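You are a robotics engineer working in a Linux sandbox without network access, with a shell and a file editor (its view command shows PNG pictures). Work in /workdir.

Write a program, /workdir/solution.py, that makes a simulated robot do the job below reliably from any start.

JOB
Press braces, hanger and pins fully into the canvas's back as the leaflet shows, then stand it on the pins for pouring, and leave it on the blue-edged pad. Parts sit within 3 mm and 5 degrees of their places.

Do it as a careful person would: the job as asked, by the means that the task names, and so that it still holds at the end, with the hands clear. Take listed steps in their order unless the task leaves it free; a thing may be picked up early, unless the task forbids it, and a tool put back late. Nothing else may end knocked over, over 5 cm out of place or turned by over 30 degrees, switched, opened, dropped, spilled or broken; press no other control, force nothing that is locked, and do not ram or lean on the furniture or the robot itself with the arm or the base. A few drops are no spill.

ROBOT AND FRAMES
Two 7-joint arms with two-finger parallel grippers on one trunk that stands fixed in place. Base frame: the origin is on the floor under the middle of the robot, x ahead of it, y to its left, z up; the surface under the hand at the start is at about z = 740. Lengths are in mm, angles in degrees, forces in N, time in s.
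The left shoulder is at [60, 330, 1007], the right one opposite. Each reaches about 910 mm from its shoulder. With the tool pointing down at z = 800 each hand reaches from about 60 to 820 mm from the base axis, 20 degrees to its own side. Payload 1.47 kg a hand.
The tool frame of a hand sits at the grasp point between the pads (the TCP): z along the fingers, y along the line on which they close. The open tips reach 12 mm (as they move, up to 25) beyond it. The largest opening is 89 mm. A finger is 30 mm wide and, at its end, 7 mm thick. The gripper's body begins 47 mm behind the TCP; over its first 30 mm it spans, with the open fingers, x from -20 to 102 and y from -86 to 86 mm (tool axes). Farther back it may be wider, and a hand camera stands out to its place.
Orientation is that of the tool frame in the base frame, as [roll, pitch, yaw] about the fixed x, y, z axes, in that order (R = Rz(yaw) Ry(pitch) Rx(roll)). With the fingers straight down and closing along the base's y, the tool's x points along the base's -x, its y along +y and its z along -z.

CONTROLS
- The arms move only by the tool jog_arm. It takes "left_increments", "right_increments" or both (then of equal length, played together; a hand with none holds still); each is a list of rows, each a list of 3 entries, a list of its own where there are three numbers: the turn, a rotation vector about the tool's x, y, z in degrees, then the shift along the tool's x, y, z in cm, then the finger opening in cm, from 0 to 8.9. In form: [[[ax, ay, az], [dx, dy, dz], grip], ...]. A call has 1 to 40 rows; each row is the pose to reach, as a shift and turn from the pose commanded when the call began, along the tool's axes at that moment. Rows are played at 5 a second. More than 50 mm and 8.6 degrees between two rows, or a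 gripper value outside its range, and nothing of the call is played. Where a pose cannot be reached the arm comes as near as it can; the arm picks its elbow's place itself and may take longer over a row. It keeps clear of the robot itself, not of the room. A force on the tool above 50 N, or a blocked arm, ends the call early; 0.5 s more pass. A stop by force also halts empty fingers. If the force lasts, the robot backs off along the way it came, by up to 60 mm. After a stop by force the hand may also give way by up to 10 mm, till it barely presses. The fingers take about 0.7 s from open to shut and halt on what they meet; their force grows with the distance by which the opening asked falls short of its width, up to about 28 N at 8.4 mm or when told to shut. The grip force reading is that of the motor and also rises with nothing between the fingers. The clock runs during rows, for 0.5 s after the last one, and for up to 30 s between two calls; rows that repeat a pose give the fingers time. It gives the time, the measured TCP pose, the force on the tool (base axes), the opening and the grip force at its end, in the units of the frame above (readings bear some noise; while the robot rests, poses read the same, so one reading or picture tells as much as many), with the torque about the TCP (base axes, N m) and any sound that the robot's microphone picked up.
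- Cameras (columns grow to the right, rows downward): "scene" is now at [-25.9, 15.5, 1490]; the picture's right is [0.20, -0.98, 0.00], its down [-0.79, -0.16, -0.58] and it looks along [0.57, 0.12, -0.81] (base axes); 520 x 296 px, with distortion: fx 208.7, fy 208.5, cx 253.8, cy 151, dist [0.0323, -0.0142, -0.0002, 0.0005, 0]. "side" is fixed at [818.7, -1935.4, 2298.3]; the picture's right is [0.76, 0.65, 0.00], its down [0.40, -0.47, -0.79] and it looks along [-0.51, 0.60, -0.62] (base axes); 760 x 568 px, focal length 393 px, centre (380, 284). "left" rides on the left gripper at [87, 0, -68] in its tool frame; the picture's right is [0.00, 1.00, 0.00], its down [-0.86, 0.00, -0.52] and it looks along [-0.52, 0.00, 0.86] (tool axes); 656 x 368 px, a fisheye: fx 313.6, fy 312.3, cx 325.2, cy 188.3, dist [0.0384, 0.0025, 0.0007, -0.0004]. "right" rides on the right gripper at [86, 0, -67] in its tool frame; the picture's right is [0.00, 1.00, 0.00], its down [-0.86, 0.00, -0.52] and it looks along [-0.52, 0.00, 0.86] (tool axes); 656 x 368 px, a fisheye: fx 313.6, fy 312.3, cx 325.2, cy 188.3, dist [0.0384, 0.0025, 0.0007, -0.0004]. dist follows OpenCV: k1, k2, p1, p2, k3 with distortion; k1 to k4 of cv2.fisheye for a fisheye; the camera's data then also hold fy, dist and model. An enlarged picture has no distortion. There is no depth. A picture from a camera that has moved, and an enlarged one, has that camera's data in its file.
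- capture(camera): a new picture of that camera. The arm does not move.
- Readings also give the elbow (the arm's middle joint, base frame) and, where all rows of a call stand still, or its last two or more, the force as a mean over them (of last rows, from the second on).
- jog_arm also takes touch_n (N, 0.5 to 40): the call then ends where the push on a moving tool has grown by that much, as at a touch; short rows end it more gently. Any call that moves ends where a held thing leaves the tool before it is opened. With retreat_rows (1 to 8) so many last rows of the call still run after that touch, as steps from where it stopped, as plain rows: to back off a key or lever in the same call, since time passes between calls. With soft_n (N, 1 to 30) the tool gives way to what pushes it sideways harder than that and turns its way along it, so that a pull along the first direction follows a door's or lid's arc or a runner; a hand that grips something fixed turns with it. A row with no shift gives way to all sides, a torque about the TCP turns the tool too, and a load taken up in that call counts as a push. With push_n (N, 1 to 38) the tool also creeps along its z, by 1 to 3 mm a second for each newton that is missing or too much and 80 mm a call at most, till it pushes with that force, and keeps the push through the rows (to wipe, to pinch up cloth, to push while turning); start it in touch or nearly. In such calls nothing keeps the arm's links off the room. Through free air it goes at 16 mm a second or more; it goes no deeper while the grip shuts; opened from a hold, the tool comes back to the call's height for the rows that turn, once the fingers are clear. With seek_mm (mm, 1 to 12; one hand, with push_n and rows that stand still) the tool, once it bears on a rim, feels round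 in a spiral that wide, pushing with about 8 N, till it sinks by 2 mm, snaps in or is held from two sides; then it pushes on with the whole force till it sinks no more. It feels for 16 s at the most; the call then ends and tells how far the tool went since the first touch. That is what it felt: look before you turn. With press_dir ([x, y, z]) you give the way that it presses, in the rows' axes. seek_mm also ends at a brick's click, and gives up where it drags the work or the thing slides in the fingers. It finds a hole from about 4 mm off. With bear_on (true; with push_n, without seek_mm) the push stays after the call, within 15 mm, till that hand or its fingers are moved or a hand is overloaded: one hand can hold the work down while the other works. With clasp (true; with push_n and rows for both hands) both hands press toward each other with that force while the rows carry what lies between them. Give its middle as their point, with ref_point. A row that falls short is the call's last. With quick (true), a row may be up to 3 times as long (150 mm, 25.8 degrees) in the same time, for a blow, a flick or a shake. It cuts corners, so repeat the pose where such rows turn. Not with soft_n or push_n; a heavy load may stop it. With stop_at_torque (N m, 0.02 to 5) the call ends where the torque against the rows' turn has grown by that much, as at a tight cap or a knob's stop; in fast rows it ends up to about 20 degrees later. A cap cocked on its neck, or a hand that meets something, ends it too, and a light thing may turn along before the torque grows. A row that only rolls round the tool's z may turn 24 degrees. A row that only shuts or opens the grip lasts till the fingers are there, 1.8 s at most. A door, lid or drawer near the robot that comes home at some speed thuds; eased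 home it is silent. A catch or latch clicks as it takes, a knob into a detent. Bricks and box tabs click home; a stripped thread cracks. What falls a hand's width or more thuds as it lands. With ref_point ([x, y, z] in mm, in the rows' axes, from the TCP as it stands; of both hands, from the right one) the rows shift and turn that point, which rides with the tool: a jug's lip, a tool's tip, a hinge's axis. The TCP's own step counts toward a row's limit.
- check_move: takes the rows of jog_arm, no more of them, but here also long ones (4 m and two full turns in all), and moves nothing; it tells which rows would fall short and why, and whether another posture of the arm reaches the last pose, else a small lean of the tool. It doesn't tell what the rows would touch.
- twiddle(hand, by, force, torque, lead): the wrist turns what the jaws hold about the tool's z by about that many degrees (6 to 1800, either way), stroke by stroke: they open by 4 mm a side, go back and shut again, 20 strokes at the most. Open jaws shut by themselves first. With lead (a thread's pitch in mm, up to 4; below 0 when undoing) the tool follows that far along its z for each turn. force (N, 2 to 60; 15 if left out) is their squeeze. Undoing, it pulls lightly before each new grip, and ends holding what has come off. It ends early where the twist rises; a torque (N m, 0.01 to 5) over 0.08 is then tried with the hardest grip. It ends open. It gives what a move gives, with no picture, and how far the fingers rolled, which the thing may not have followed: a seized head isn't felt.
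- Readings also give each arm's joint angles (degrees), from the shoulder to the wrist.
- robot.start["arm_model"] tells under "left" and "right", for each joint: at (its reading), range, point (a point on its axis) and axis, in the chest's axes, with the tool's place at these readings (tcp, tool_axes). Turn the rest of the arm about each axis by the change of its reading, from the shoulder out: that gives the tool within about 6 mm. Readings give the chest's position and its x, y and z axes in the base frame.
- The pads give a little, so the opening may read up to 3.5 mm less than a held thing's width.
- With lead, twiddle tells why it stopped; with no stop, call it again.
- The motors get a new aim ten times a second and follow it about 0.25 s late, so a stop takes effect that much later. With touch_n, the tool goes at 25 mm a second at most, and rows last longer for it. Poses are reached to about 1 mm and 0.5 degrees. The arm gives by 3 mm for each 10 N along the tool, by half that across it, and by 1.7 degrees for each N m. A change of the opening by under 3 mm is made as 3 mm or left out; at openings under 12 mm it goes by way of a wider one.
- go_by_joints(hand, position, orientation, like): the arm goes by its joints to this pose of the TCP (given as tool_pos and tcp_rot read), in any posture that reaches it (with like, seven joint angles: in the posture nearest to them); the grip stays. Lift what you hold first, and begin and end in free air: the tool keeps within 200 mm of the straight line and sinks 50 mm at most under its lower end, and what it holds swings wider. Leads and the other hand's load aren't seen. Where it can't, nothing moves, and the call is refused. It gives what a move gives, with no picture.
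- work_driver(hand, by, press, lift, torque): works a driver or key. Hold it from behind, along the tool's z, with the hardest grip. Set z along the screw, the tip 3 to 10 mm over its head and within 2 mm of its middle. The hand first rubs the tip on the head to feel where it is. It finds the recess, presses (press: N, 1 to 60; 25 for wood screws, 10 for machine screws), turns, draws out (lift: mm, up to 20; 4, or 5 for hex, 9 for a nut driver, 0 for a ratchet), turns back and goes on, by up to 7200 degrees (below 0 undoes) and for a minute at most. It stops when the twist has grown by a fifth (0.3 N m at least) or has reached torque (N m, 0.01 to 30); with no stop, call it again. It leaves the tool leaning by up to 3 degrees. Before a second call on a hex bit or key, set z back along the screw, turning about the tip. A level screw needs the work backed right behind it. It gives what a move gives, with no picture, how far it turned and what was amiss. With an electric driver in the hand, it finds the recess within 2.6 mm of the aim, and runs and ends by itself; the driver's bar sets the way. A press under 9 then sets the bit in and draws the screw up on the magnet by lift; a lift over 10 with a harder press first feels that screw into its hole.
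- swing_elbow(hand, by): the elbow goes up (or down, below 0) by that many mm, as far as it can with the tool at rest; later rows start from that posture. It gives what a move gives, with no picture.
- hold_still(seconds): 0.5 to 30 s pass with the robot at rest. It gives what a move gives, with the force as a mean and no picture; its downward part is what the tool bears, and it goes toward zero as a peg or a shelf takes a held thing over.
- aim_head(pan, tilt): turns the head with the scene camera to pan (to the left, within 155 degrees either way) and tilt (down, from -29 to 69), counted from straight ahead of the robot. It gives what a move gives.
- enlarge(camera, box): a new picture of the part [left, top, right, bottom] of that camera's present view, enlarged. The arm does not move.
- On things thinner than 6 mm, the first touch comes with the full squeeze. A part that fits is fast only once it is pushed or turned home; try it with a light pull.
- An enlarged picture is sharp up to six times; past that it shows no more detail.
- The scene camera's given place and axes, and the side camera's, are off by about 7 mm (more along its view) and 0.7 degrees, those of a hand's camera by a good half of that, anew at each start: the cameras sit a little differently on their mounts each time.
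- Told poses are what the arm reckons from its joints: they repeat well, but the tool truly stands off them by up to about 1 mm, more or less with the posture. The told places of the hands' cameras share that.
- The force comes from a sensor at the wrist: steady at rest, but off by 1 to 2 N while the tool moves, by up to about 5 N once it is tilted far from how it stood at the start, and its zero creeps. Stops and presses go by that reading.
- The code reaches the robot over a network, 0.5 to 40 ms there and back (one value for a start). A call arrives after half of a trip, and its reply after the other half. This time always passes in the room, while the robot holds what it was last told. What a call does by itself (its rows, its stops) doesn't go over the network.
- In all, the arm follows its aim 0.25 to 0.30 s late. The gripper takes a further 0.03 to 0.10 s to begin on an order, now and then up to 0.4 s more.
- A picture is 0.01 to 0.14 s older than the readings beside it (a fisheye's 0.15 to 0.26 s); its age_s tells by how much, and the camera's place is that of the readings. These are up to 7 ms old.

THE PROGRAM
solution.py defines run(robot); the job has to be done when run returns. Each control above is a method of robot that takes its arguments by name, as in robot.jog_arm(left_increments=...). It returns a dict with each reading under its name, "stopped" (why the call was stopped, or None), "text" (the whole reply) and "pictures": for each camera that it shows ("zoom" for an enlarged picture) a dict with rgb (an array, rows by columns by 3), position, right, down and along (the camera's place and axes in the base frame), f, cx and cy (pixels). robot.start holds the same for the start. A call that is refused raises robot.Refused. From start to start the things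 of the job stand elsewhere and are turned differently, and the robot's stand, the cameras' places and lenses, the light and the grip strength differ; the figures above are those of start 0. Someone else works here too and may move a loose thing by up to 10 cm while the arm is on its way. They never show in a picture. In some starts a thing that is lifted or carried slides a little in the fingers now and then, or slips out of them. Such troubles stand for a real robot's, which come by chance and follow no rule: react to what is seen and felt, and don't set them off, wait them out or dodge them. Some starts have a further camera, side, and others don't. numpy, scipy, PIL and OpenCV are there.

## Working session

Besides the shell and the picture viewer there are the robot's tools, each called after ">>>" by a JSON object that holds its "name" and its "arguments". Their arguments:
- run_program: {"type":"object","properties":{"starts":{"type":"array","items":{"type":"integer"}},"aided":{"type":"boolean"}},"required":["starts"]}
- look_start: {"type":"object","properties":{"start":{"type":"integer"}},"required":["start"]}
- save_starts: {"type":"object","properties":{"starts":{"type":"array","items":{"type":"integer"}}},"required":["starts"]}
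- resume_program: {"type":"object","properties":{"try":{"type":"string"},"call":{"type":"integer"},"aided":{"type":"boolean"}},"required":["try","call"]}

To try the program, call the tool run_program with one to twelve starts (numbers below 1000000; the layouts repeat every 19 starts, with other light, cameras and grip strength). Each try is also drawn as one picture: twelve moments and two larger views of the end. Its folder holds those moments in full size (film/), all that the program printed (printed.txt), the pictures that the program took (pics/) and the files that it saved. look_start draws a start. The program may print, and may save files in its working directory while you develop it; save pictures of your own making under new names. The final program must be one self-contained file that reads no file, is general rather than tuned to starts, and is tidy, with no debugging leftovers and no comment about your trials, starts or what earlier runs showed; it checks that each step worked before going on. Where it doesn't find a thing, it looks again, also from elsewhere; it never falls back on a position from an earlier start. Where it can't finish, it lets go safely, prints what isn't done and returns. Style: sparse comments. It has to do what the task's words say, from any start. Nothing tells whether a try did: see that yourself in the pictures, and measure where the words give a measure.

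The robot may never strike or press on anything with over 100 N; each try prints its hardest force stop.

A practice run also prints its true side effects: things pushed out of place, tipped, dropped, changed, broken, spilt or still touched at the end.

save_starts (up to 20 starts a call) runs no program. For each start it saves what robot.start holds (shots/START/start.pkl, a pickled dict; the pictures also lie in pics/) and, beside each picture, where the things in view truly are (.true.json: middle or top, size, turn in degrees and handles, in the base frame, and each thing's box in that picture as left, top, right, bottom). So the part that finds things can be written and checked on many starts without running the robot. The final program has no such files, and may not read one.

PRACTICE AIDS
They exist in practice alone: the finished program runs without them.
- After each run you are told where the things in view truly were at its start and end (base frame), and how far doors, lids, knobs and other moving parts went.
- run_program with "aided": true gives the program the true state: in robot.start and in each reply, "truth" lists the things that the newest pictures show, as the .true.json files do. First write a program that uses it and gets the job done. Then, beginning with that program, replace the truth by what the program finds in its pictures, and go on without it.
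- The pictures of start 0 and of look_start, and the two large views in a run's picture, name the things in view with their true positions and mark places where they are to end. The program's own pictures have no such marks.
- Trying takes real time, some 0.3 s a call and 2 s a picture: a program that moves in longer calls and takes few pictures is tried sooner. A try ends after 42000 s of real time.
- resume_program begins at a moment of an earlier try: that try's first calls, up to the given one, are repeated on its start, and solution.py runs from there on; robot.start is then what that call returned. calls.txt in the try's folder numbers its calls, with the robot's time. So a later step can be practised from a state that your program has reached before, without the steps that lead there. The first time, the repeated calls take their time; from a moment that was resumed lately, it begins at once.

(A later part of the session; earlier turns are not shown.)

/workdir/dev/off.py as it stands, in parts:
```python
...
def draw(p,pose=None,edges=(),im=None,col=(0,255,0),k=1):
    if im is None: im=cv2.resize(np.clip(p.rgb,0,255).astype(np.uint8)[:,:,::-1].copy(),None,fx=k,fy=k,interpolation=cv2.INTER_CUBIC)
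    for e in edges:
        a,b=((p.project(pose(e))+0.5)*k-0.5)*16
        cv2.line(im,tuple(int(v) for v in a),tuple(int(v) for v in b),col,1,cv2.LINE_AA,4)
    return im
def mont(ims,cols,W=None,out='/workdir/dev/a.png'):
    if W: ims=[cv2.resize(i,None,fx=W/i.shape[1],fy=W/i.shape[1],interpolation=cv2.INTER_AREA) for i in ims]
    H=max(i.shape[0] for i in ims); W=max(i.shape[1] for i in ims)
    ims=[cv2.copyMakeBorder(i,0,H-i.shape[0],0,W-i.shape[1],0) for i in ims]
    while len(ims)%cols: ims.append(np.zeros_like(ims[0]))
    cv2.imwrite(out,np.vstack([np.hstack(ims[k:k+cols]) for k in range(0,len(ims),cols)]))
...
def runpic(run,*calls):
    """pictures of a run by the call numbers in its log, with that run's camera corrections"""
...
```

```bash
cd /workdir; cat > /tmp/t.py <<'E'
from off import *
ps=runpic('043_start30',999,1007)
mont([draw(p) for p in ps],2,600)
E
dev/py /tmp/t.py; sed -n '/#617 /,/#623 /p' runs/043_start30/log.txt | cut -c1-130
```

```text
  #617 868s go_ r [698.4, -11.1, 1128.7] [131.5, 56.8, 152.0] F [-2.1, 0.5, 0.9] g 22.40 q [38, 20, -25, 89, -102, -13, -48]   
   REFUSED go_by_joints it found no way there; nothing moved {'position': [732.0, 12.0, 1010.0], 'like': [19.0, 33.0, 13.0, 80.0, 
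   REFUSED go_by_joints it found no way there; nothing moved {'position': [753.0, 7.0, 1112.0], 'like': [29.0, 27.0, -6.0, 84.0, -
  #618 869s go_ r [730.3, 7.0, 1133.1] [121.9, 51.2, 135.0] F [-1.5, 0.7, 1.1] g 22.40 q [33, 24, -14, 86, -85, -2, -56]   
  #619 870s go_ r [752.8, 6.4, 1112.7] [123.4, 42.2, 125.8] F [-1.5, 0.5, 0.6] g 22.40 q [30, 27, -8, 84, -66, 10, -64]   
  #620 871s go_ r [731.8, 11.6, 1009.8] [144.3, 17.0, 122.0] F [-1.0, 0.8, 0.4] g 22.40 q [20, 33, 13, 80, -34, 34, -77]   
  #621 874s go_ r [460.9, 160.4, 1039.5] [176.0, -62.4, 138.6] F [0.2, 0.6, 0.3] g 22.40 q [3, 46, 48, 71, 30, 80, -102]   
  #622 875s jog r [460.0, 161.6, 867.7] [176.1, -62.9, 138.8] F [0.0, 0.3, 0.4] g 0.00 q [4, 59, 44, 78, 28, 68, -115]  stopped in
TROUBLE fitting the second pin the pin slipped in the fingers call 623
  #624 879s jog r [490.9, 129.9, 890.5] [176.0, -62.9, 138.9] F [-0.3, 0.3, 0.5] g 0.00 q [2, 58, 43, 73, 26, 75, -114]   
  #625 881s go_ r [543.1, -108.2, 940.8] [-156.3, -28.6, 81.1] F [-0.4, 0.7, 0.7] g 0.00 q [-17, 26, 33, 96, 21, 75, -80]   
  #626 883s go_ r [472.4, -354.7, 985.1] [-165.4, -1.9, 27.9] F [-0.3, 0.9, 0.0] g 0.00 q [-28, -6, 18, 120, 15, 74, -44]   
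  #627 884s go_ r [299.5, -499.5, 1007.4] [180.0, -0.2, -35.2] F [-0.7, 0.6, 0.1] g 0.00 q [-53, -38, 14, 142, 9, 75, -9]   
  #628 886s jog r [301.0, -499.9, 1006.8] [180.0, -0.1, -35.1] F [-0.7, 0.6, -0.1] g 0.00 q [-53, -38, 14, 142, 9, 75, -9]   
  #629 887s go_ l [445.3, 343.6, 1027.5] [179.8, -14.5, 3.0] F [-0.1, 0.5, 0.2] g 88.80 q [-1, -30, -1, 139, -1, 56, 2]   
  #630 889s go_ l [466.0, 98.5, 1054.4] [-180.0, -28.9, -29.7] F [0.0, -0.2, 0.7] g 88.80 q [22, -23, 7, 136, 5, 38, -4]   
  #631 891s jog l [465.9, 97.5, 1053.0] [180.0, -28.9, -29.8] F [-0.7, 0.2, 1.0] g 88.80 q [22, -23, 7, 136, 5, 38, -3]   
  #633 pic {'camera': 'left', 'box': [148, 7, 505, 343]}
canvas 0.75 <[503.1  78.1 758. ] [ 0.  -0.  89.6]> [np.float64(0.7770369434044405), np.float64(0.13718368529489014)]
back up 2.02
   -> <[503.   77.7 758. ] [ 0.  -0.  89.6]> [{'centre': [504.0, 78.0, 749.0], 'yaw': 90.0, 'tilt': 0}]
lay out <[503.4  78.5 758. ] [ 0.   0.  89.9]> 0.83 0.26
  #634 894s go_ l [444.9, 342.9, 1027.4] [179.9, -14.7, 2.6] F [-0.9, 0.7, 0.8] g 88.80 q [-2, -30, 0, 139, 0, 56, 1]   
  #635 896s go_ l [300.1, 500.1, 1007.0] [-179.9, 0.2, 35.0] F [-0.6, 0.0, 0.4] g 88.80 q [-25, -37, -8, 142, -5, 74, 5]   
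  #636 898s jog l [299.0, 500.1, 1007.0] [179.8, -0.2, 35.0] F [-0.6, 0.0, 0.9] g 88.80 q [-25, -37, -8, 143, -5, 74, 5]   
  #637 900s go_ r [366.7, -390.1, 982.2] [-170.6, -12.8, 22.3] F [-0.8, 0.6, 0.3] g 0.00 q [-22, -35, 0, 147, 17, 66, -52]   
  #638 901s go_ r [379.6, -263.6, 956.3] [-179.9, -29.0, 78.3] F [-1.0, 0.6, 0.6] g 0.00 q [9, -33, -14, 152, 26, 58, -94]   
  #639 902s jog r [379.7, -263.7, 955.1] [-179.9, -29.0, 78.1] F [-1.0, 0.7, 0.4] g 0.00 q [9, -33, -14, 153, 26, 57, -94]   
  #640 904s jog r [379.7, -263.7, 955.1] [-179.9, -29.0, 78.1] F [-1.0, 0.7, 0.4] g 88.80 q [9, -33, -14, 153, 26, 57, -94]   
  #642 pic {'camera': 'right', 'box': [153, 0, 499, 368]}
  #643 908s go_ r [593.9, -229.6, 955.3] [-179.9, -29.2, 10.7] F [-1.1, 0.7, 0.5] g 88.80 q [8, -1, 3, 132, 0, 20, 0]   
  #644 908s jog r [593.9, -230.8, 956.3] [-179.9, -29.2, 10.7] F [-1.2, 0.9, 0.0] g 88.80 q [8, -1, 3, 132, 1, 20, -1]   
  #646 pic {'camera': 'right', 'box': [136, 9, 518, 351]}
  #647 911s go_ r [470.1, -231.5, 1066.3] [179.9, -29.2, 13.4] F [-1.2, 0.8, 0.4] g 88.80 q [12, -33, 2, 142, 1, 42, -1]   
  #648 912s jog r [469.9, -232.9, 1065.4] [180.0, -29.1, 13.4] F [-0.9, 0.6, 0.2] g 88.80 q [12, -33, 1, 142, 1, 42, -1]   
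  #650 pic {'camera': 'right', 'box': [164, 0, 489, 368]}
pin [ 406.53 -285.46  749.6 ] 15.34 86.14 0.92
pin [ 545.52 -269.32  749.39] -43.69 89.88 0.82
  #651 917s go_ r [300.1, -499.8, 1006.8] [-180.0, 0.2, -35.1] F [-0.5, 0.7, 0.0] g 88.80 q [-26, -37, -7, 142, -4, 74, 4]   
  #652 917s jog r [300.1, -499.8, 1006.8] [-180.0, 0.2, -35.1] F [-0.5, 0.7, 0.2] g 88.80 q [-26, -37, -7, 142, -4, 74, 4]   
  #653 919s go_ l [395.1, 332.7, 984.5] [-169.7, -13.7, 32.4] F [-0.4, 0.5, 0.4] g 88.80 q [3, -31, 6, 144, -15, 63, 48]   
  #654 921s go_ l [350.4, 97.0, 955.3] [-179.7, -29.4, 27.1] F [0.2, -0.2, 0.7] g 88.80 q [31, -24, 21, 146, -26, 53, 93]   
  #655 922s jog l [352.2, 97.8, 957.0] [179.9, -28.7, 27.2] F [-0.5, 0.1, 0.5] g 88.80 q [31, -24, 20, 146, -25, 53, 92]   
  #657 pic {'camera': 'left', 'box': [86, 0, 568, 368]}
  #658 925s go_ l [596.6, 131.2, 956.0] [179.9, -28.9, -20.2] F [-0.3, 0.3, 0.6] g 88.80 q [19, 4, 1, 126, 0, 21, 0]   
  #659 926s jog l [596.0, 131.5, 956.1] [179.9, -29.0, -20.2] F [-0.2, 0.2, 0.7] g 88.80 q [19, 4, 1, 126, 0, 21, 0]   
  #661 pic {'camera': 'left', 'box': [90, 0, 561, 368]}
  #662 928s go_ l [473.1, 134.4, 1065.8] [-180.0, -29.0, -25.0] F [-0.1, 0.2, 0.3] g 88.80 q [24, -25, 1, 136, 1, 40, 0]   
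  #663 929s jog l [473.0, 135.2, 1066.1] [179.9, -28.9, -24.9] F [-0.4, 0.1, 0.7] g 88.80 q [24, -25, 1, 136, 1, 40, 0]   
  #665 pic {'camera': 'left', 'box': [116, 0, 535, 368]}
  #666 932s go_ l [438.5, 359.9, 1032.2] [179.6, -14.6, 5.1] F [-0.7, 0.0, 0.2] g 88.80 q [0, -31, -4, 139, -3, 57, 3]   
  #667 934s go_ l [300.0, 500.0, 1006.8] [179.9, 0.0, 35.1] F [-0.3, 0.1, 0.2] g 88.80 q [-24, -37, -9, 142, -6, 74, 6]   
  #668 935s jog l [300.0, 499.9, 1006.8] [179.9, 0.0, 35.0] F [-0.3, 0.1, 0.3] g 88.80 q [-24, -37, -9, 142, -6, 74, 6]   
  #669 938s go_ r [383.5, -438.6, 956.0] [-180.0, -29.2, -84.6] F [-0.7, 0.6, -0.6] g 88.80 q [-26, -31, 22, 151, -21, 54, 90]   
  #670 939s jog r [383.2, -437.3, 955.7] [-180.0, -29.2, -85.1] F [-0.6, 0.8, -0.5] g 88.80 q [-26, -31, 22, 151, -21, 54, 91]   
  #672 pic {'camera': 'right', 'box': [169, 37, 485, 322]}
  #673 943s go_ r [594.4, -471.9, 956.1] [179.9, -28.9, -14.7] F [-1.2, 0.5, 0.1] g 88.80 q [-16, 1, 1, 130, 0, 21, 0]   
  #674 944s jog r [593.2, -469.5, 955.1] [-179.9, -29.4, -14.8] F [-1.2, 0.7, -0.1] g 88.80 q [-16, 0, 2, 131, 0, 20, 0]   
  #676 pic {'camera': 'right', 'box': [164, 5, 490, 355]}
  #677 947s go_ r [471.3, -467.3, 1065.7] [180.0, -28.9, -18.6] F [-1.0, 0.7, 0.0] g 88.80 q [-18, -30, 0, 140, 0, 41, 0]   
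  #678 948s jog r [470.2, -468.4, 1065.7] [-179.9, -28.9, -18.6] F [-1.1, 0.7, -0.1] g 88.80 q [-18, -30, -1, 140, 0, 42, 0]   
  #680 pic {'camera': 'right', 'box': [179, 0, 472, 368]}
  #681 950s go_ r [300.1, -499.3, 1007.3] [179.9, -0.2, -35.2] F [-0.9, 0.7, 0.4] g 88.80 q [-35, -37, 0, 143, 0, 74, 0]   
  #682 952s jog r [300.4, -500.5, 1006.2] [-179.8, 0.3, -34.6] F [-0.6, 0.8, 0.1] g 88.80 q [-35, -36, -1, 142, 0, 74, -1]   
  #683 954s go_ l [384.7, 416.0, 956.2] [179.9, -29.0, 81.4] F [-0.4, 0.2, 0.6] g 88.80 q [-22, -32, 22, 152, -21, 55, 90]   
  #684 955s jog l [384.6, 416.3, 956.4] [179.9, -28.9, 81.4] F [-0.4, 0.3, 0.6] g 88.80 q [-22, -33, 22, 152, -20, 55, 90]   
  #686 pic {'camera': 'left', 'box': [159, 0, 491, 362]}
  #687 958s go_ l [596.6, 447.6, 956.1] [179.8, -29.1, 12.8] F [-0.3, 0.0, 0.3] g 88.80 q [-13, 0, 0, 131, 0, 20, 0]   
  #688 959s jog l [596.2, 446.4, 955.5] [-179.7, -29.2, 12.1] F [-0.6, 0.1, 0.4] g 88.80 q [-13, 0, 1, 131, -1, 20, 0]   
  #690 pic {'camera': 'left', 'box': [135, 3, 522, 352]}
  #691 962s go_ l [472.7, 444.8, 1065.8] [179.9, -29.2, 16.0] F [0.0, 0.0, -0.1] g 88.80 q [-15, -31, -1, 141, -1, 42, 1]   
  #692 963s jog l [472.3, 446.0, 1066.5] [179.9, -29.1, 16.0] F [-0.1, 0.7, 0.2] g 88.80 q [-15, -31, -1, 140, -1, 42, 1]   
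  #694 pic {'camera': 'left', 'box': [160, 0, 496, 368]}
pin [336.27 386.45 745.99] -152.41 122.27 0.08
pin [337.05 383.57 748.11] -135.58 114.42 0.07
pin [336.27 386.45 745.99] -152.41 122.27 0.08
pin [337.05 383.57 748.11] -135.58 114.42 0.07
  #695 966s go_ l [299.3, 499.7, 1007.5] [179.8, -0.3, 35.0] F [-0.7, 0.1, 1.4] g 88.80 q [-35, -37, 0, 143, 0, 74, 0]   
  #696 967s jog l [299.7, 500.8, 1006.2] [-179.8, 0.3, 34.9] F [-0.1, 0.2, 0.5] g 88.80 q [-35, -36, 0, 142, 0, 74, 0]   
  #697 969s go_ r [419.7, -282.3, 869.8] [179.8, 21.3, 15.2] F [-0.2, 0.6, -0.3] g 88.80 q [4, 4, 6, 127, -3, 70, -4]   
  #698 971s jog r [421.4, -280.7, 840.3] [-179.6, 21.2, 15.4] F [-0.5, 0.5, -0.6] g 88.80 q [4, 7, 6, 129, -3, 65, -4]   
  #701 974s jog r [421.5, -280.8, 839.6] [-179.7, 20.8, 15.3] F [-0.4, 0.6, -0.4] g 32.00 q [4, 7, 6, 129, -3, 64, -4]   
  #702 975s jog r [420.6, -281.4, 839.6] [179.8, 21.4, 15.7] F [-0.3, 0.6, -0.3] g 32.00 q [4, 7, 6, 129, -4, 65, -4]   
  #704 pic {'camera': 'right', 'box': [262, 84, 392, 214]}
  #705 977s jog r [420.1, -282.0, 798.8] [179.8, 21.2, 15.1] F [-0.3, 0.7, -0.2] g 32.00 q [8, 12, 1, 131, -3, 58, -4]   
  #707 pic {'camera': 'right', 'box': [249, 133, 403, 286]}
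take pin [ 406.53 -285.46  749.6 ] [ 407.95 -284.62  750.95] (2.119977526554899, 0.25886847774397237) 0.92 width 22.40 <[ 420.3 -2
  #708 979s jog r [420.4, -280.8, 789.0] [-179.6, 21.1, 15.3] F [-0.5, 0.6, -0.2] g 31.60 q [7, 13, 1, 131, -3, 57, -4]   
  #709 980s jog r [421.3, -280.9, 790.4] [179.7, 20.7, 15.1] F [-0.5, 0.8, -0.3] g 32.00 q [8, 13, 1, 131, -3, 56, -4]   
  #710 982s jog r [420.7, -281.6, 770.0] [-179.6, 21.1, 15.4] F [-0.3, 0.8, -0.4] g 32.00 q [7, 16, 1, 131, -3, 54, -4] {'touch_n'
  #711 985s jog r [420.7, -281.5, 770.1] [-179.6, 21.1, 15.4] F [-0.4, 0.9, -0.2] g 22.40 q [7, 16, 1, 131, -3, 54, -4]   
  #712 986s jog r [420.6, -281.4, 804.8] [-179.6, 21.1, 15.4] F [-0.7, 0.8, -0.7] g 22.40 q [7, 11, 2, 131, -3, 59, -5]   
lifted 1.40
  #714 pic {'camera': 'right', 'box': [256, 198, 398, 340]}
held pin <[-20.6   0.   30.1] [180. -65.  -0.]> <[-20.5  -0.2  30.5] [179.8 -65.2   0. ]> 1.00 22.40
  #715 989s jog r [420.1, -281.0, 870.3] [-179.6, 21.2, 15.4] F [-0.7, 0.9, -0.7] g 22.40 q [7, 4, 2, 127, -2, 70, -5]   
  #716 991s go_ r [420.5, -280.3, 1039.4] [-179.6, 21.1, 15.4] F [-0.6, 0.7, -0.6] g 22.40 q [7, -4, 2, 108, -2, 97, -6]   
  #717 993s go_ r [445.6, -44.4, 904.8] [-152.7, -4.8, 74.9] F [-0.4, 0.3, -0.2] g 22.40 q [-8, 23, 40, 105, 8, 74, -48]   
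  #718 995s go_ r [437.4, 144.5, 1040.3] [-179.7, -65.1, 119.7] F [-0.3, 0.5, 0.6] g 22.40 q [-25, 51, 80, 100, 17, 50, -89]   
  #719 997s jog r [437.0, 145.1, 832.2] [-179.8, -65.5, 120.0] F [-0.7, 0.6, 0.7] g 22.40 q [-18, 69, 65, 104, 11, 38, -104]   
  #721 pic {'camera': 'right', 'box': [203, 57, 451, 306]}
  #722 pic {'camera': 'right', 'box': [256, 197, 397, 339]}
held pin <[-20.5  -0.2  30.5] [179.8 -65.2   0. ]> <[-20.3  -0.4  30.9] [179.9 -64.7  -0. ]> 0.99 22.40
check canvas <[503.8  78.4 758. ] [ 0.  -0.  89.6]> 0.97 [0.96 0.97]
holes [array([-0.08,  0.04,  0.  ])]
  #723 1001s jog r [394.0, 222.0, 809.9] [-179.5, -64.7, 119.7] F [-0.1, 0.3, 1.0] g 22.40 q [-6, 73, 64, 100, 11, 29, -102]   
  #724 1002s jog r [394.4, 221.5, 810.0] [-179.4, -64.7, 119.6] F [-0.3, 0.5, 1.0] g 22.40 q [-6, 73, 64, 100, 11, 29, -102]   
  #725 1004s jog r [393.8, 221.7, 798.3] [-179.4, -64.6, 119.6] F [-0.6, 0.3, 0.3] g 22.40 q [-5, 74, 64, 100, 11, 29, -102] {'tou
lay 8.73 [-0.6  0.3  0.3] <[ 8.1 -0.4 -3.4] [ 0.  -0.1  0.1]>
  #726 1006s jog r [394.0, 221.7, 797.8] [-179.8, -65.0, 120.1] F [-1.2, -0.7, 7.5] g 22.40 q [-5, 74, 64, 100, 11, 29, -103] {'pu
pushed 8.37 [-1.2 -0.7  7.5] <[ 7.6 -0.2 -3.3] [ 0.1  0.3 -0.1]>
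  #727 1008s jog r [393.8, 221.1, 795.3] [179.5, -65.3, 120.6] F [-0.4, 0.3, 11.0] g 22.40 q [-6, 75, 64, 100, 10, 29, -104] {'pus
pushed 5.97 [-0.4  0.3 11. ] <[ 5.1 -0.7 -2.6] [-0.2  0.6 -0.3]>
  #728 1009s jog r [393.7, 220.7, 795.4] [-179.8, -64.9, 119.9] F [-0.2, 2.8, 3.4] g 22.40 q [-6, 75, 64, 100, 10, 29, -103] {'pus
  #730 pic {'camera': 'right', 'box': [256, 196, 397, 337]}
held pin <[-20.3  -0.4  30.9] [179.9 -64.7  -0. ]> <[-20.5  -0.2  30.9] [179.7 -65.2  -0.1]> 0.98 22.40
set [ 0.63 -0.75 -5.77] 0.44
  #731 1013s jog r [393.7, 220.3, 794.6] [-179.2, -64.9, 119.4] F [-0.6, 0.3, 0.5] g 35.20 q [-5, 75, 63, 100, 10, 29, -103]   
  #732 1014s jog r [392.8, 220.2, 840.1] [-179.1, -64.8, 119.3] F [-0.3, 0.4, 0.6] g 35.20 q [-7, 70, 66, 102, 12, 30, -99]   
  #733 1015s jog r [391.8, 221.3, 869.7] [-179.1, -64.8, 119.3] F [-0.6, 0.0, 0.5] g 35.20 q [-8, 67, 68, 103, 12, 31, -97]   
  #734 1016s go_ r [392.8, 220.8, 940.3] [-179.2, -64.8, 119.4] F [-0.6, 0.4, 0.6] g 35.20 q [-8, 55, 68, 102, 24, 37, -98]   
  #735 1019s go_ r [482.7, -34.0, 862.6] [-161.3, -22.5, 76.8] F [-0.7, 0.7, 0.3] g 35.20 q [-18, 25, 46, 116, 15, 49, -65]   
  #736 1021s go_ r [466.9, -333.1, 927.1] [-173.5, 2.1, 25.3] F [-0.9, 0.9, 0.0] g 35.20 q [-31, -6, 27, 129, 8, 62, -33]   
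  #737 1022s go_ r [299.9, -499.4, 1006.8] [-179.9, -0.1, -35.1] F [-1.1, 0.8, -0.1] g 35.20 q [-35, -37, 0, 143, 0, 74, 0]   
  #738 1023s jog r [299.8, -499.3, 1006.7] [179.9, 0.1, -34.9] F [-1.0, 0.7, 0.1] g 35.20 q [-35, -37, 0, 143, 0, 74, 0]   
  #739 1025s go_ l [384.0, 237.9, 869.8] [-180.0, 0.2, -15.9] F [-0.4, 0.5, 0.5] g 88.80 q [10, -17, 6, 152, 3, 46, -2]   
  #740 1025s jog l [384.2, 238.5, 853.9] [179.9, -0.1, -15.8] F [-0.1, 0.4, 0.5] g 88.80 q [10, -15, 6, 153, 3, 42, -2]   
  #741 1027s jog l [384.4, 238.4, 853.5] [179.9, -0.1, -15.8] F [-0.1, 0.4, 0.7] g 0.00 q [10, -15, 6, 153, 3, 42, -2]   
  #743 pic {'camera': 'left', 'box': [76, 0, 585, 368]}
check canvas <[503.5  76.7 758. ] [ 0.  -0.  89.9]> 0.77 [0.75 0.77]
  #744 1029s jog l [383.3, 235.4, 829.1] [-180.0, 0.0, -15.8] F [-0.9, 0.3, 0.9] g 0.00 q [10, -11, 7, 155, 2, 37, -1]   
  #745 1031s jog l [384.4, 235.3, 818.6] [-180.0, -0.1, -15.8] F [-0.5, 0.1, 0.7] g 0.00 q [9, -9, 7, 155, 2, 34, -1] {'touch_n': 
press left 0 pin 0 [158.8  120.6   31.75] 4.97
  #746 1034s jog l [384.2, 235.1, 818.2] [179.9, -0.3, -15.8] F [-1.2, 0.2, 12.1] g 0.00 q [9, -9, 7, 155, 2, 34, -1] {'push_n': 1
    12 [-1.2  0.2 12.1] [ 0.86 -0.71  4.57] 0
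  #747 1036s jog l [385.0, 234.9, 817.1] [-179.9, 0.4, -15.8] F [-0.6, -0.5, 19.8] g 0.00 q [9, -9, 7, 154, 2, 34, -1] {'push_n': 
    20 [-0.6 -0.5 19.8] [ 1.66 -0.91  3.47] 0
  #748 1039s jog l [385.2, 234.4, 814.2] [-179.6, 0.9, -15.7] F [2.3, -1.1, 17.6] g 0.00 q [9, -8, 8, 154, 1, 34, 0] {'push_n': 26
    26 [ 2.3 -1.1 17.6] [ 1.86 -1.41  0.57] 1
  #749 1040s jog l [383.0, 234.7, 817.1] [-179.6, 2.0, -15.7] F [-0.8, 0.3, 1.0] g 0.00 q [9, -8, 8, 154, 1, 37, 0]   
  #751 1041s jog l [382.6, 236.0, 853.6] [180.0, -0.2, -15.7] F [-0.3, 0.1, 0.8] g 0.00 q [10, -16, 7, 154, 3, 42, -2]   
STATE 751 12 clock 1041.30
  #752 1042s jog l [383.3, 236.9, 869.9] [180.0, -0.1, -15.7] F [-0.4, 0.2, 0.8] g 0.00 q [10, -18, 7, 152, 3, 45, -2]   
  #753 1044s go_ l [298.9, 500.3, 1007.1] [-179.9, 0.0, 35.1] F [-0.4, 0.3, 0.5] g 0.00 q [-28, -37, -6, 143, -4, 74, 3]   
  #754 1044s jog l [300.1, 500.2, 1007.2] [-179.9, 0.0, 35.1] F [-0.5, 0.0, 1.0] g 0.00 q [-28, -37, -6, 142, -4, 74, 3]   
  #755 1047s go_ r [379.3, -262.9, 955.4] [180.0, -28.9, 78.3] F [-1.1, 0.8, 0.3] g 35.20 q [10, -33, -14, 153, 25, 57, -94]   
< truncated lines 147-661 >
....80 q [-24, -37, -9, 142, -6, 74, 6]   
  #1305 1663s go_ r [383.5, -438.3, 955.8] [179.9, -29.1, -84.5] F [-1.1, 0.2, -1.0] g 88.80 q [-26, -31, 22, 151, -22, 54, 90]   
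  #1306 1663s jog r [383.3, -438.3, 955.6] [179.8, -29.1, -85.0] F [-1.0, 0.2, -0.9] g 88.80 q [-26, -31, 22, 151, -22, 54, 91]   
  #1308 pic {'camera': 'right', 'box': [169, 37, 485, 322]}
  #1309 1667s go_ r [594.2, -470.9, 956.1] [179.9, -28.9, -14.6] F [-1.8, 0.5, -0.5] g 88.80 q [-17, 1, 2, 130, 0, 20, 0]   
  #1310 1668s jog r [594.0, -470.6, 956.1] [180.0, -28.9, -14.7] F [-1.8, 0.6, -0.4] g 88.80 q [-17, 1, 2, 130, 0, 20, 0]   
  #1312 pic {'camera': 'right', 'box': [164, 4, 489, 353]}
  #1313 1670s go_ r [470.1, -467.8, 1066.2] [180.0, -28.9, -18.7] F [-1.5, 0.3, -0.5] g 88.80 q [-18, -30, 0, 140, 0, 42, 0]   
  #1314 1671s jog r [471.3, -467.7, 1065.4] [180.0, -28.8, -18.6] F [-1.5, 0.4, -0.5] g 88.80 q [-18, -30, 0, 140, 0, 42, 0]   
  #1316 pic {'camera': 'right', 'box': [180, 0, 473, 368]}
  #1317 1674s go_ r [300.0, -500.0, 1007.2] [-179.9, -0.1, -34.9] F [-0.7, 0.4, -0.3] g 88.80 q [-35, -37, 0, 143, 0, 74, 0]   
  #1318 1674s jog r [300.2, -499.9, 1007.3] [-180.0, 0.1, -34.9] F [-0.7, 0.5, -0.7] g 88.80 q [-35, -36, 0, 142, 0, 74, 0]   
  #1319 1677s go_ l [384.8, 416.3, 956.1] [180.0, -28.9, 81.3] F [-0.5, 0.4, 1.0] g 88.80 q [-23, -32, 22, 152, -20, 55, 90]   
  #1320 1678s jog l [383.7, 416.1, 956.1] [-179.9, -29.4, 81.3] F [-0.9, 0.1, 1.1] g 88.80 q [-23, -33, 23, 152, -21, 55, 90]   
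  #1322 pic {'camera': 'left', 'box': [161, 0, 493, 364]}
  #1323 1681s go_ l [596.4, 447.2, 956.3] [-179.9, -29.1, 12.5] F [-0.5, 0.3, 1.0] g 88.80 q [-13, 0, 0, 131, 0, 20, 0]   
  #1324 1682s jog l [596.2, 447.5, 955.9] [-179.9, -29.1, 12.5] F [-0.2, 0.5, 0.7] g 88.80 q [-13, 0, 0, 131, 0, 20, 0]   
  #1326 pic {'camera': 'left', 'box': [134, 2, 522, 351]}
  #1327 1685s go_ l [472.4, 444.8, 1066.4] [-179.8, -29.4, 15.7] F [0.2, 0.7, 1.0] g 88.80 q [-14, -32, -1, 141, -1, 41, 1]   
  #1328 1685s jog l [473.4, 445.8, 1065.5] [179.7, -28.8, 16.0] F [-0.5, 0.4, 0.9] g 88.80 q [-14, -31, -1, 140, -1, 42, 1]   
  #1330 pic {'camera': 'left', 'box': [160, 0, 495, 368]}
pin [333.53 383.54 741.4 ] -148.93 101.79 0.07
pin [342.81 392.78 758.97] 44.16 92.50 0.08
pin [333.53 383.54 741.4 ] -148.93 101.79 0.07
pin [342.81 392.78 758.97] 44.16 92.50 0.08
TROUBLE fitting the fourth pin no loose pin was found call 1330
  #1331 1689s jog l [449.6, 438.8, 1109.3] [179.7, -28.8, 15.9] F [-0.1, 0.5, 1.0] g 88.80 q [-14, -36, -1, 137, -1, 51, 1]   
  #1332 1690s go_ l [464.2, 95.6, 1054.4] [-179.5, -29.1, -29.9] F [-0.7, 0.0, 0.6] g 88.80 q [23, -23, 6, 136, 4, 38, -2]   
  #1333 1691s jog l [465.5, 97.4, 1053.3] [179.5, -29.0, -29.4] F [-0.5, 0.2, 1.0] g 88.80 q [24, -23, 6, 136, 4, 38, -3]   
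  #1335 pic {'camera': 'left', 'box': [147, 7, 504, 344]}
canvas 0.74 <[503.  77. 758.] [ 0.  -0.  89.8]> [np.float64(0.7649586958981774), np.float64(0.1732878077391024)]
back up 2.03
   -> <[503.  77. 758.] [ 0.  -0.  89.8]> [{'centre': [504.0, 77.0, 749.0], 'yaw': 90.0, 'tilt': 0}]
lay out <[503.4  78.5 758. ] [ 0.   0.  89.9]> 1.56 0.10
  #1336 1695s go_ l [444.8, 342.6, 1026.4] [179.3, -14.8, 2.6] F [-0.6, 0.3, 0.8] g 88.80 q [0, -30, -1, 139, 0, 56, 1]   
  #1337 1696s go_ l [299.5, 499.1, 1006.9] [179.9, 0.0, 35.1] F [-0.8, 0.3, 1.1] g 88.80 q [-24, -37, -8, 143, -5, 74, 5]   
  #1338 1698s jog l [300.2, 501.2, 1006.8] [-179.9, 0.1, 34.9] F [-0.6, 0.1, 1.4] g 88.80 q [-25, -37, -9, 142, -6, 74, 5]   
  #1339 1700s go_ r [378.9, -263.4, 956.6] [179.9, -28.8, 78.4] F [-1.3, 0.6, 0.3] g 88.80 q [10, -33, -14, 153, 25, 57, -94]   
  #1340 1701s jog r [380.4, -264.3, 955.0] [-180.0, -29.3, 78.4] F [-1.2, 0.3, 0.2] g 88.80 q [10, -33, -15, 153, 25, 57, -95]   
  #1342 pic {'camera': 'right', 'box': [152, 0, 498, 368]}
  #1343 1705s go_ r [594.2, -229.9, 956.0] [179.9, -28.9, 10.8] F [-1.5, 0.6, -0.2] g 88.80 q [8, -1, 2, 132, 0, 20, 0]   
  #1344 1706s jog r [593.8, -230.2, 955.7] [179.9, -28.9, 10.8] F [-1.5, 0.5, -0.2] g 88.80 q [8, -1, 2, 132, 0, 20, 0]   
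  #1346 pic {'camera': 'right', 'box': [136, 8, 518, 350]}
  #1347 1708s go_ r [470.1, -231.5, 1066.1] [180.0, -29.1, 13.6] F [-1.3, 0.5, -0.1] g 88.80 q [11, -33, 2, 142, 2, 42, -2]   
  #1348 1709s jog r [469.9, -232.9, 1065.0] [180.0, -29.1, 13.6] F [-1.8, 0.5, -0.1] g 88.80 q [11, -33, 2, 142, 2, 42, -2]   
  #1350 pic {'camera': 'right', 'box': [164, 0, 490, 368]}
  #1351 1712s go_ r [299.3, -500.0, 1007.2] [-179.7, -0.2, -34.9] F [-1.1, 0.7, -0.4] g 88.80 q [-27, -37, -7, 143, -4, 74, 4]   
  #1352 1713s jog r [300.3, -500.1, 1006.9] [179.8, 0.4, -35.3] F [-0.8, 0.5, -0.5] g 88.80 q [-27, -36, -6, 142, -4, 74, 4]   
  #1353 1715s go_ l [395.4, 332.7, 984.4] [-169.2, -13.7, 32.4] F [-0.7, 0.7, 0.9] g 88.80 q [3, -30, 6, 144, -16, 64, 49]   
  #1354 1716s go_ l [350.6, 96.9, 955.4] [-179.8, -29.3, 27.2] F [-0.1, 0.3, 0.7] g 88.80 q [31, -24, 21, 146, -26, 53, 93]   
  #1355 1717s jog l [351.9, 97.8, 956.3] [179.6, -28.9, 27.5] F [-0.4, 0.4, 0.9] g 88.80 q [31, -24, 20, 146, -25, 53, 92]   
  #1357 pic {'camera': 'left', 'box': [85, 0, 567, 368]}
  #1358 1721s go_ l [596.8, 131.2, 956.3] [180.0, -29.0, -20.2] F [-1.0, 0.0, 1.0] g 88.80 q [19, 4, 2, 126, 0, 21, 0]   
  #1359 1722s jog l [596.4, 131.1, 956.4] [180.0, -29.0, -20.2] F [-0.7, 0.0, 0.8] g 88.80 q [19, 4, 2, 126, 0, 21, 0]   
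  #1361 pic {'camera': 'left', 'box': [91, 0, 561, 368]}
  #1362 1724s go_ l [472.8, 135.0, 1066.2] [-179.8, -29.2, -25.0] F [-0.9, 0.8, 0.8] g 88.80 q [24, -25, 1, 136, 0, 40, 0]   
  #1363 1725s jog l [473.2, 135.0, 1066.2] [-179.9, -29.1, -24.9] F [-1.0, 0.5, 1.1] g 88.80 q [24, -25, 1, 136, 0, 40, 0]   
  #1365 pic {'camera': 'left', 'box': [115, 0, 536, 368]}
  #1366 1727s go_ l [437.9, 360.6, 1032.5] [179.4, -14.5, 5.1] F [-0.3, 0.1, 1.1] g 88.80 q [0, -31, -4, 139, -2, 57, 2]   
  #1367 1729s go_ l [299.9, 500.1, 1006.8] [180.0, 0.2, 35.2] F [-0.5, 0.9, 1.2] g 88.80 q [-23, -37, -10, 142, -6, 74, 6]   
  #1368 1729s jog l [299.8, 499.9, 1007.0] [179.8, -0.3, 34.6] F [-1.0, 0.5, 0.9] g 88.80 q [-23, -38, -10, 143, -6, 74, 5]   
  #1369 1732s go_ r [383.5, -438.3, 955.6] [-179.9, -29.3, -84.8] F [-1.0, 0.4, -0.5] g 88.80 q [-26, -31, 22, 151, -22, 54, 91]  
  #1370 1733s jog r [383.6, -438.1, 956.3] [180.0, -28.7, -84.7] F [-1.1, 0.3, -0.9] g 88.80 q [-26, -31, 22, 151, -21, 54, 90]   
  #1372 pic {'camera': 'right', 'box': [169, 35, 487, 321]}
  #1373 1736s go_ r [593.4, -471.1, 956.1] [179.9, -28.9, -14.9] F [-1.5, 0.9, -0.3] g 88.80 q [-16, 1, 1, 130, 0, 20, 0]   
  #1374 1737s jog r [595.0, -471.1, 955.6] [179.9, -29.3, -14.7] F [-1.2, 0.3, -0.3] g 88.80 q [-16, 1, 1, 130, 0, 20, 0]   
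  #1376 pic {'camera': 'right', 'box': [163, 5, 488, 356]}
  #1377 1740s go_ r [470.1, -467.8, 1065.9] [-180.0, -29.3, -18.7] F [-1.6, 0.5, -0.7] g 88.80 q [-18, -30, 0, 140, 0, 41, 0]   
  #1378 1740s jog r [471.3, -467.7, 1065.8] [-180.0, -29.2, -18.6] F [-1.4, 0.5, -0.5] g 88.80 q [-18, -30, 0, 140, 0, 41, 0]   
  #1380 pic {'camera': 'right', 'box': [178, 0, 471, 368]}
  #1381 1743s go_ r [300.2, -500.4, 1007.0] [179.9, -0.2, -34.9] F [-1.2, 0.2, -0.4] g 88.80 q [-35, -37, 0, 143, 0, 74, 0]   
  #1382 1744s jog r [299.6, -499.3, 1007.1] [-179.8, 0.2, -34.8] F [-0.8, 0.4, -0.5] g 88.80 q [-35, -36, 0, 142, 0, 74, 0]   
  #1383 1746s go_ l [384.4, 415.4, 955.9] [-179.9, -29.2, 81.1] F [-0.3, 0.3, 1.2] g 88.80 q [-23, -33, 23, 152, -21, 55, 90]   
  #1384 1747s jog l [384.4, 416.8, 956.0] [-180.0, -28.7, 81.6] F [-0.7, 0.1, 0.5] g 88.80 q [-23, -32, 22, 152, -20, 55, 90]   
  #1386 pic {'camera': 'left', 'box': [160, 0, 491, 361]}
  #1387 1750s go_ l [596.9, 447.6, 955.8] [179.9, -28.8, 12.6] F [-1.1, 0.1, 0.9] g 88.80 q [-12, 0, -1, 130, 0, 20, 0]   
  #1388 1751s jog l [595.5, 447.4, 956.1] [179.9, -29.4, 12.7] F [-0.4, 0.6, 1.1] g 88.80 q [-12, 0, -1, 131, 0, 20, 0]   
  #1390 pic {'camera': 'left', 'box': [133, 2, 521, 352]}
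  #1391 1754s go_ l [472.6, 445.2, 1065.7] [180.0, -29.1, 15.6] F [-0.1, 0.4, 1.1] g 88.80 q [-14, -31, -2, 141, -2, 42, 1]   
  #1392 1756s jog l [473.0, 445.1, 1066.6] [-180.0, -29.1, 16.1] F [-0.3, 0.4, 0.9] g 88.80 q [-14, -31, -2, 140, -2, 42, 2]   
  #1394 pic {'camera': 'left', 'box': [160, 0, 496, 368]}
pin [333.64 383.6  742.02] -149.41 102.81 0.05
pin [334.93 382.05 741.36] -133.53 101.61 0.04
pin [333.64 383.6  742.02] -149.41 102.81 0.05
pin [334.93 382.05 741.36] -133.53 101.61 0.04
TROUBLE fitting the fourth pin no loose pin was found call 1394
  #1395 1759s jog l [449.5, 438.1, 1109.9] [-180.0, -29.2, 16.1] F [-0.5, 0.1, 0.7] g 88.80 q [-14, -37, -1, 137, -2, 51, 2]   
  #1396 1762s go_ l [464.3, 97.7, 1054.1] [179.8, -29.0, -29.7] F [-0.8, 0.2, 0.8] g 88.80 q [24, -23, 6, 136, 4, 38, -3]   
  #1397 1763s jog l [465.6, 95.8, 1054.3] [179.8, -29.0, -29.7] F [-0.7, 0.6, 1.3] g 88.80 q [24, -22, 6, 136, 4, 38, -3]   
  #1399 pic {'camera': 'left', 'box': [147, 8, 504, 344]}
canvas 0.74 <[502.7  77.1 758. ] [ 0.  -0.  89.8]> [np.float64(0.7778089826782454), np.float64(0.18063166692355925)]
back up 2.03
   -> <[502.7  77.1 758. ] [ 0.  -0.  89.8]> [{'centre': [504.0, 77.0, 749.0], 'yaw': 90.0, 'tilt': 0}]
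lay out <[503.4  78.5 758. ] [ 0.   0.  89.9]> 1.52 0.10
  #1400 1767s go_ l [444.3, 343.8, 1027.5] [179.4, -14.6, 2.8] F [-0.8, 0.6, 1.0] g 88.80 q [-1, -30, -1, 139, 0, 56, 1]   
  #1401 1769s go_ l [300.3, 499.9, 1007.1] [180.0, 0.1, 34.8] F [-0.8, 0.6, 1.1] g 88.80 q [-24, -37, -8, 142, -5, 74, 5]   
  #1402 1770s jog l [299.2, 500.6, 1007.1] [180.0, 0.1, 35.3] F [-0.5, 0.5, 0.9] g 88.80 q [-25, -37, -9, 142, -5, 74, 5]   
  #1403 1773s go_ r [379.2, -263.8, 955.9] [179.9, -29.0, 78.2] F [-1.3, 0.3, 0.3] g 88.80 q [10, -33, -14, 153, 25, 57, -94]   
  #1404 1774s jog r [379.3, -264.0, 955.8] [179.9, -29.0, 78.7] F [-1.0, 0.1, 0.0] g 88.80 q [10, -33, -15, 153, 25, 57, -94]   
  #1406 pic {'camera': 'right', 'box': [153, 0, 498, 368]}
  #1407 1777s go_ r [593.8, -229.5, 955.9] [-179.8, -29.1, 10.6] F [-1.6, 0.5, -0.2] g 88.80 q [7, -1, 3, 132, 1, 20, 0]   
  #1408 1778s jog r [593.7, -230.9, 955.9] [179.7, -29.1, 10.9] F [-1.8, 0.5, -0.5] g 88.80 q [7, -1, 3, 132, 0, 20, 0]   
  #1410 pic {'camera': 'right', 'box': [135, 9, 516, 351]}
  #1411 1782s go_ r [469.8, -232.1, 1066.1] [-179.8, -29.0, 13.1] F [-1.7, 0.4, -0.3] g 88.80 q [11, -33, 2, 142, 2, 42, -1]   
  #1412 1783s jog r [470.9, -232.0, 1064.7] [179.7, -28.9, 13.9] F [-1.6, 0.5, -0.2] g 88.80 q [11, -32, 2, 141, 2, 42, -2]   
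  #1414 pic {'camera': 'right', 'box': [163, 0, 490, 368]}
  #1415 1787s go_ r [300.8, -499.3, 1006.8] [-179.9, -0.1, -35.0] F [-1.0, 0.5, -0.6] g 88.80 q [-26, -37, -7, 143, -4, 74, 4]   
  #1416 1788s jog r [299.6, -500.2, 1006.8] [-179.8, -0.1, -35.0] F [-0.9, 0.4, -0.6] g 88.80 q [-27, -37, -7, 143, -4, 74, 4]   
  #1417 1790s go_ l [395.2, 332.7, 984.6] [-169.2, -13.6, 32.4] F [-0.6, 0.5, 1.3] g 88.80 q [3, -30, 6, 144, -16, 64, 49]   
  #1418 1793s go_ l [351.5, 97.3, 955.8] [179.8, -29.2, 27.3] F [-0.4, 0.5, 1.1] g 88.80 q [31, -24, 20, 146, -26, 53, 93]   
  #1419 1794s jog l [351.6, 97.5, 956.2] [-179.9, -28.7, 27.2] F [-0.5, 0.8, 0.9] g 88.80 q [31, -24, 20, 146, -25, 53, 92]   
  #1421 pic {'camera': 'left', 'box': [87, 0, 569, 368]}
  #1422 1798s go_ l [596.2, 131.3, 955.7] [-179.9, -29.1, -20.1] F [-0.8, 0.7, 1.1] g 88.80 q [19, 4, 1, 126, -1, 21, 1]   
  #1423 1798s jog l [596.4, 131.2, 955.8] [-179.9, -29.1, -20.1] F [-0.6, 0.6, 1.1] g 88.80 q [19, 4, 1, 126, -1, 21, 1]   
  #1425 pic {'camera': 'left', 'box': [91, 0, 562, 368]}
  #1426 1801s go_ l [473.4, 135.2, 1066.3] [-180.0, -28.9, -25.1] F [-0.4, 0.8, 1.2] g 88.80 q [24, -25, 1, 136, 1, 40, 0]   
  #1427 1802s jog l [473.4, 135.1, 1065.8] [-180.0, -28.9, -25.1] F [-0.4, 0.9, 1.1] g 88.80 q [24, -25, 1, 136, 1, 40, 0]   
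  #1429 pic {'camera': 'left', 'box': [116, 0, 536, 368]}
  #1430 1804s go_ l [437.1, 360.6, 1031.5] [179.4, -14.8, 5.3] F [-0.7, 0.1, 1.5] g 88.80 q [0, -32, -4, 140, -2, 57, 2]   
  #1431 1806s go_ l [300.4, 499.9, 1006.8] [180.0, -0.3, 35.1] F [-0.3, 0.5, 1.1] g 88.80 q [-23, -37, -9, 143, -6, 74, 6]   
  #1432 1808s jog l [299.3, 500.0, 1006.8] [179.9, 0.4, 35.1] F [-0.7, 1.0, 1.2] g 88.80 q [-23, -37, -10, 142, -6, 75, 6]   
  #1433 1810s go_ r [383.1, -438.1, 955.6] [179.8, -29.1, -85.0] F [-0.9, 0.5, -0.8] g 88.80 q [-26, -31, 22, 151, -21, 54, 91]   
  #1434 1811s jog r [384.1, -438.0, 956.1] [-179.5, -29.1, -84.7] F [-1.3, 0.4, -1.1] g 88.80 q [-26, -32, 22, 151, -21, 54, 90]  
  #1436 pic {'camera': 'right', 'box': [170, 36, 489, 324]}
  #1437 1815s go_ r [594.5, -471.0, 955.8] [-179.7, -28.9, -15.0] F [-1.5, 0.5, -0.7] g 88.80 q [-16, 1, 2, 130, 1, 20, 0]   
  #1438 1816s jog r [593.1, -470.5, 955.5] [179.8, -29.1, -14.7] F [-1.7, 0.2, -0.5] g 88.80 q [-16, 0, 2, 130, -1, 20, 1]   
  #1440 pic {'camera': 'right', 'box': [163, 4, 488, 354]}
  #1441 1818s go_ r [470.4, -468.4, 1065.9] [179.8, -29.0, -18.6] F [-1.5, 0.2, -0.7] g 88.80 q [-18, -30, 0, 140, -1, 41, 1]   
  #1442 1819s jog r [471.0, -467.3, 1065.7] [-179.9, -29.1, -18.4] F [-1.6, 0.1, -0.6] g 88.80 q [-18, -30, -1, 140, 0, 41, 0]   
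  #1444 pic {'camera': 'right', 'box': [181, 0, 472, 368]}
  #1445 1822s go_ r [299.8, -499.5, 1006.8] [-179.8, -0.3, -34.9] F [-1.0, 0.2, -0.6] g 88.80 q [-35, -37, 0, 143, 0, 74, 0]   
  #1446 1822s jog r [300.1, -500.5, 1007.5] [179.9, 0.3, -34.9] F [-0.9, 0.4, -0.5] g 88.80 q [-35, -36, 0, 142, 0, 74, 0]   
  #1447 1825s go_ l [385.2, 416.0, 956.7] [179.9, -29.1, 81.3] F [-0.4, 0.5, 0.8] g 88.80 q [-22, -32, 22, 152, -21, 55, 90]   
  #1448 1826s jog l [383.5, 416.0, 955.3] [179.9, -29.1, 81.2] F [-0.3, 0.3, 1.2] g 88.80 q [-22, -33, 22, 152, -21, 54, 90]   
  #1450 pic {'camera': 'left', 'box': [159, 0, 492, 363]}
  #1451 1829s go_ l [596.2, 447.5, 955.7] [-180.0, -29.1, 12.4] F [-0.9, 0.3, 1.0] g 88.80 q [-13, 0, 1, 131, 0, 20, 0]   
  #1452 1830s jog l [596.0, 447.1, 956.0] [-180.0, -29.1, 12.4] F [-0.5, 0.1, 1.1] g 88.80 q [-13, 0, 1, 131, 0, 20, 0]   
  #1454 pic {'camera': 'left', 'box': [134, 2, 521, 351]}
  #1455 1832s go_ l [472.7, 445.4, 1066.3] [-179.8, -29.5, 15.7] F [0.2, 0.4, 0.9] g 88.80 q [-15, -32, -1, 141, -1, 41, 1]   
  #1456 1833s jog l [472.8, 445.1, 1066.1] [179.7, -28.8, 15.9] F [-0.4, 0.7, 1.0] g 88.80 q [-14, -31, -1, 140, -1, 42, 1]   
  #1458 pic {'camera': 'left', 'box': [160, 0, 495, 368]}
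pin [336.17 385.54 742.79] -157.35 124.47 0.09
pin [334.94 382.22 741.57] -133.24 100.50 0.03
pin [336.17 385.54 742.79] -157.35 124.47 0.09
pin [334.94 382.22 741.57] -133.24 100.50 0.03
TROUBLE fitting the fourth pin no loose pin was found call 1458
  #1459 1837s jog l [450.1, 438.9, 1109.5] [179.7, -28.8, 15.9] F [-0.4, 0.5, 0.6] g 88.80 q [-14, -36, -1, 137, -1, 51, 1]   
  #1460 1838s jog l [298.0, 499.8, 1007.4] [179.8, -0.1, 35.1] F [-0.7, 0.3, 1.3] g 88.80 q [-25, -38, -8, 143, -5, 74, 5]   
```

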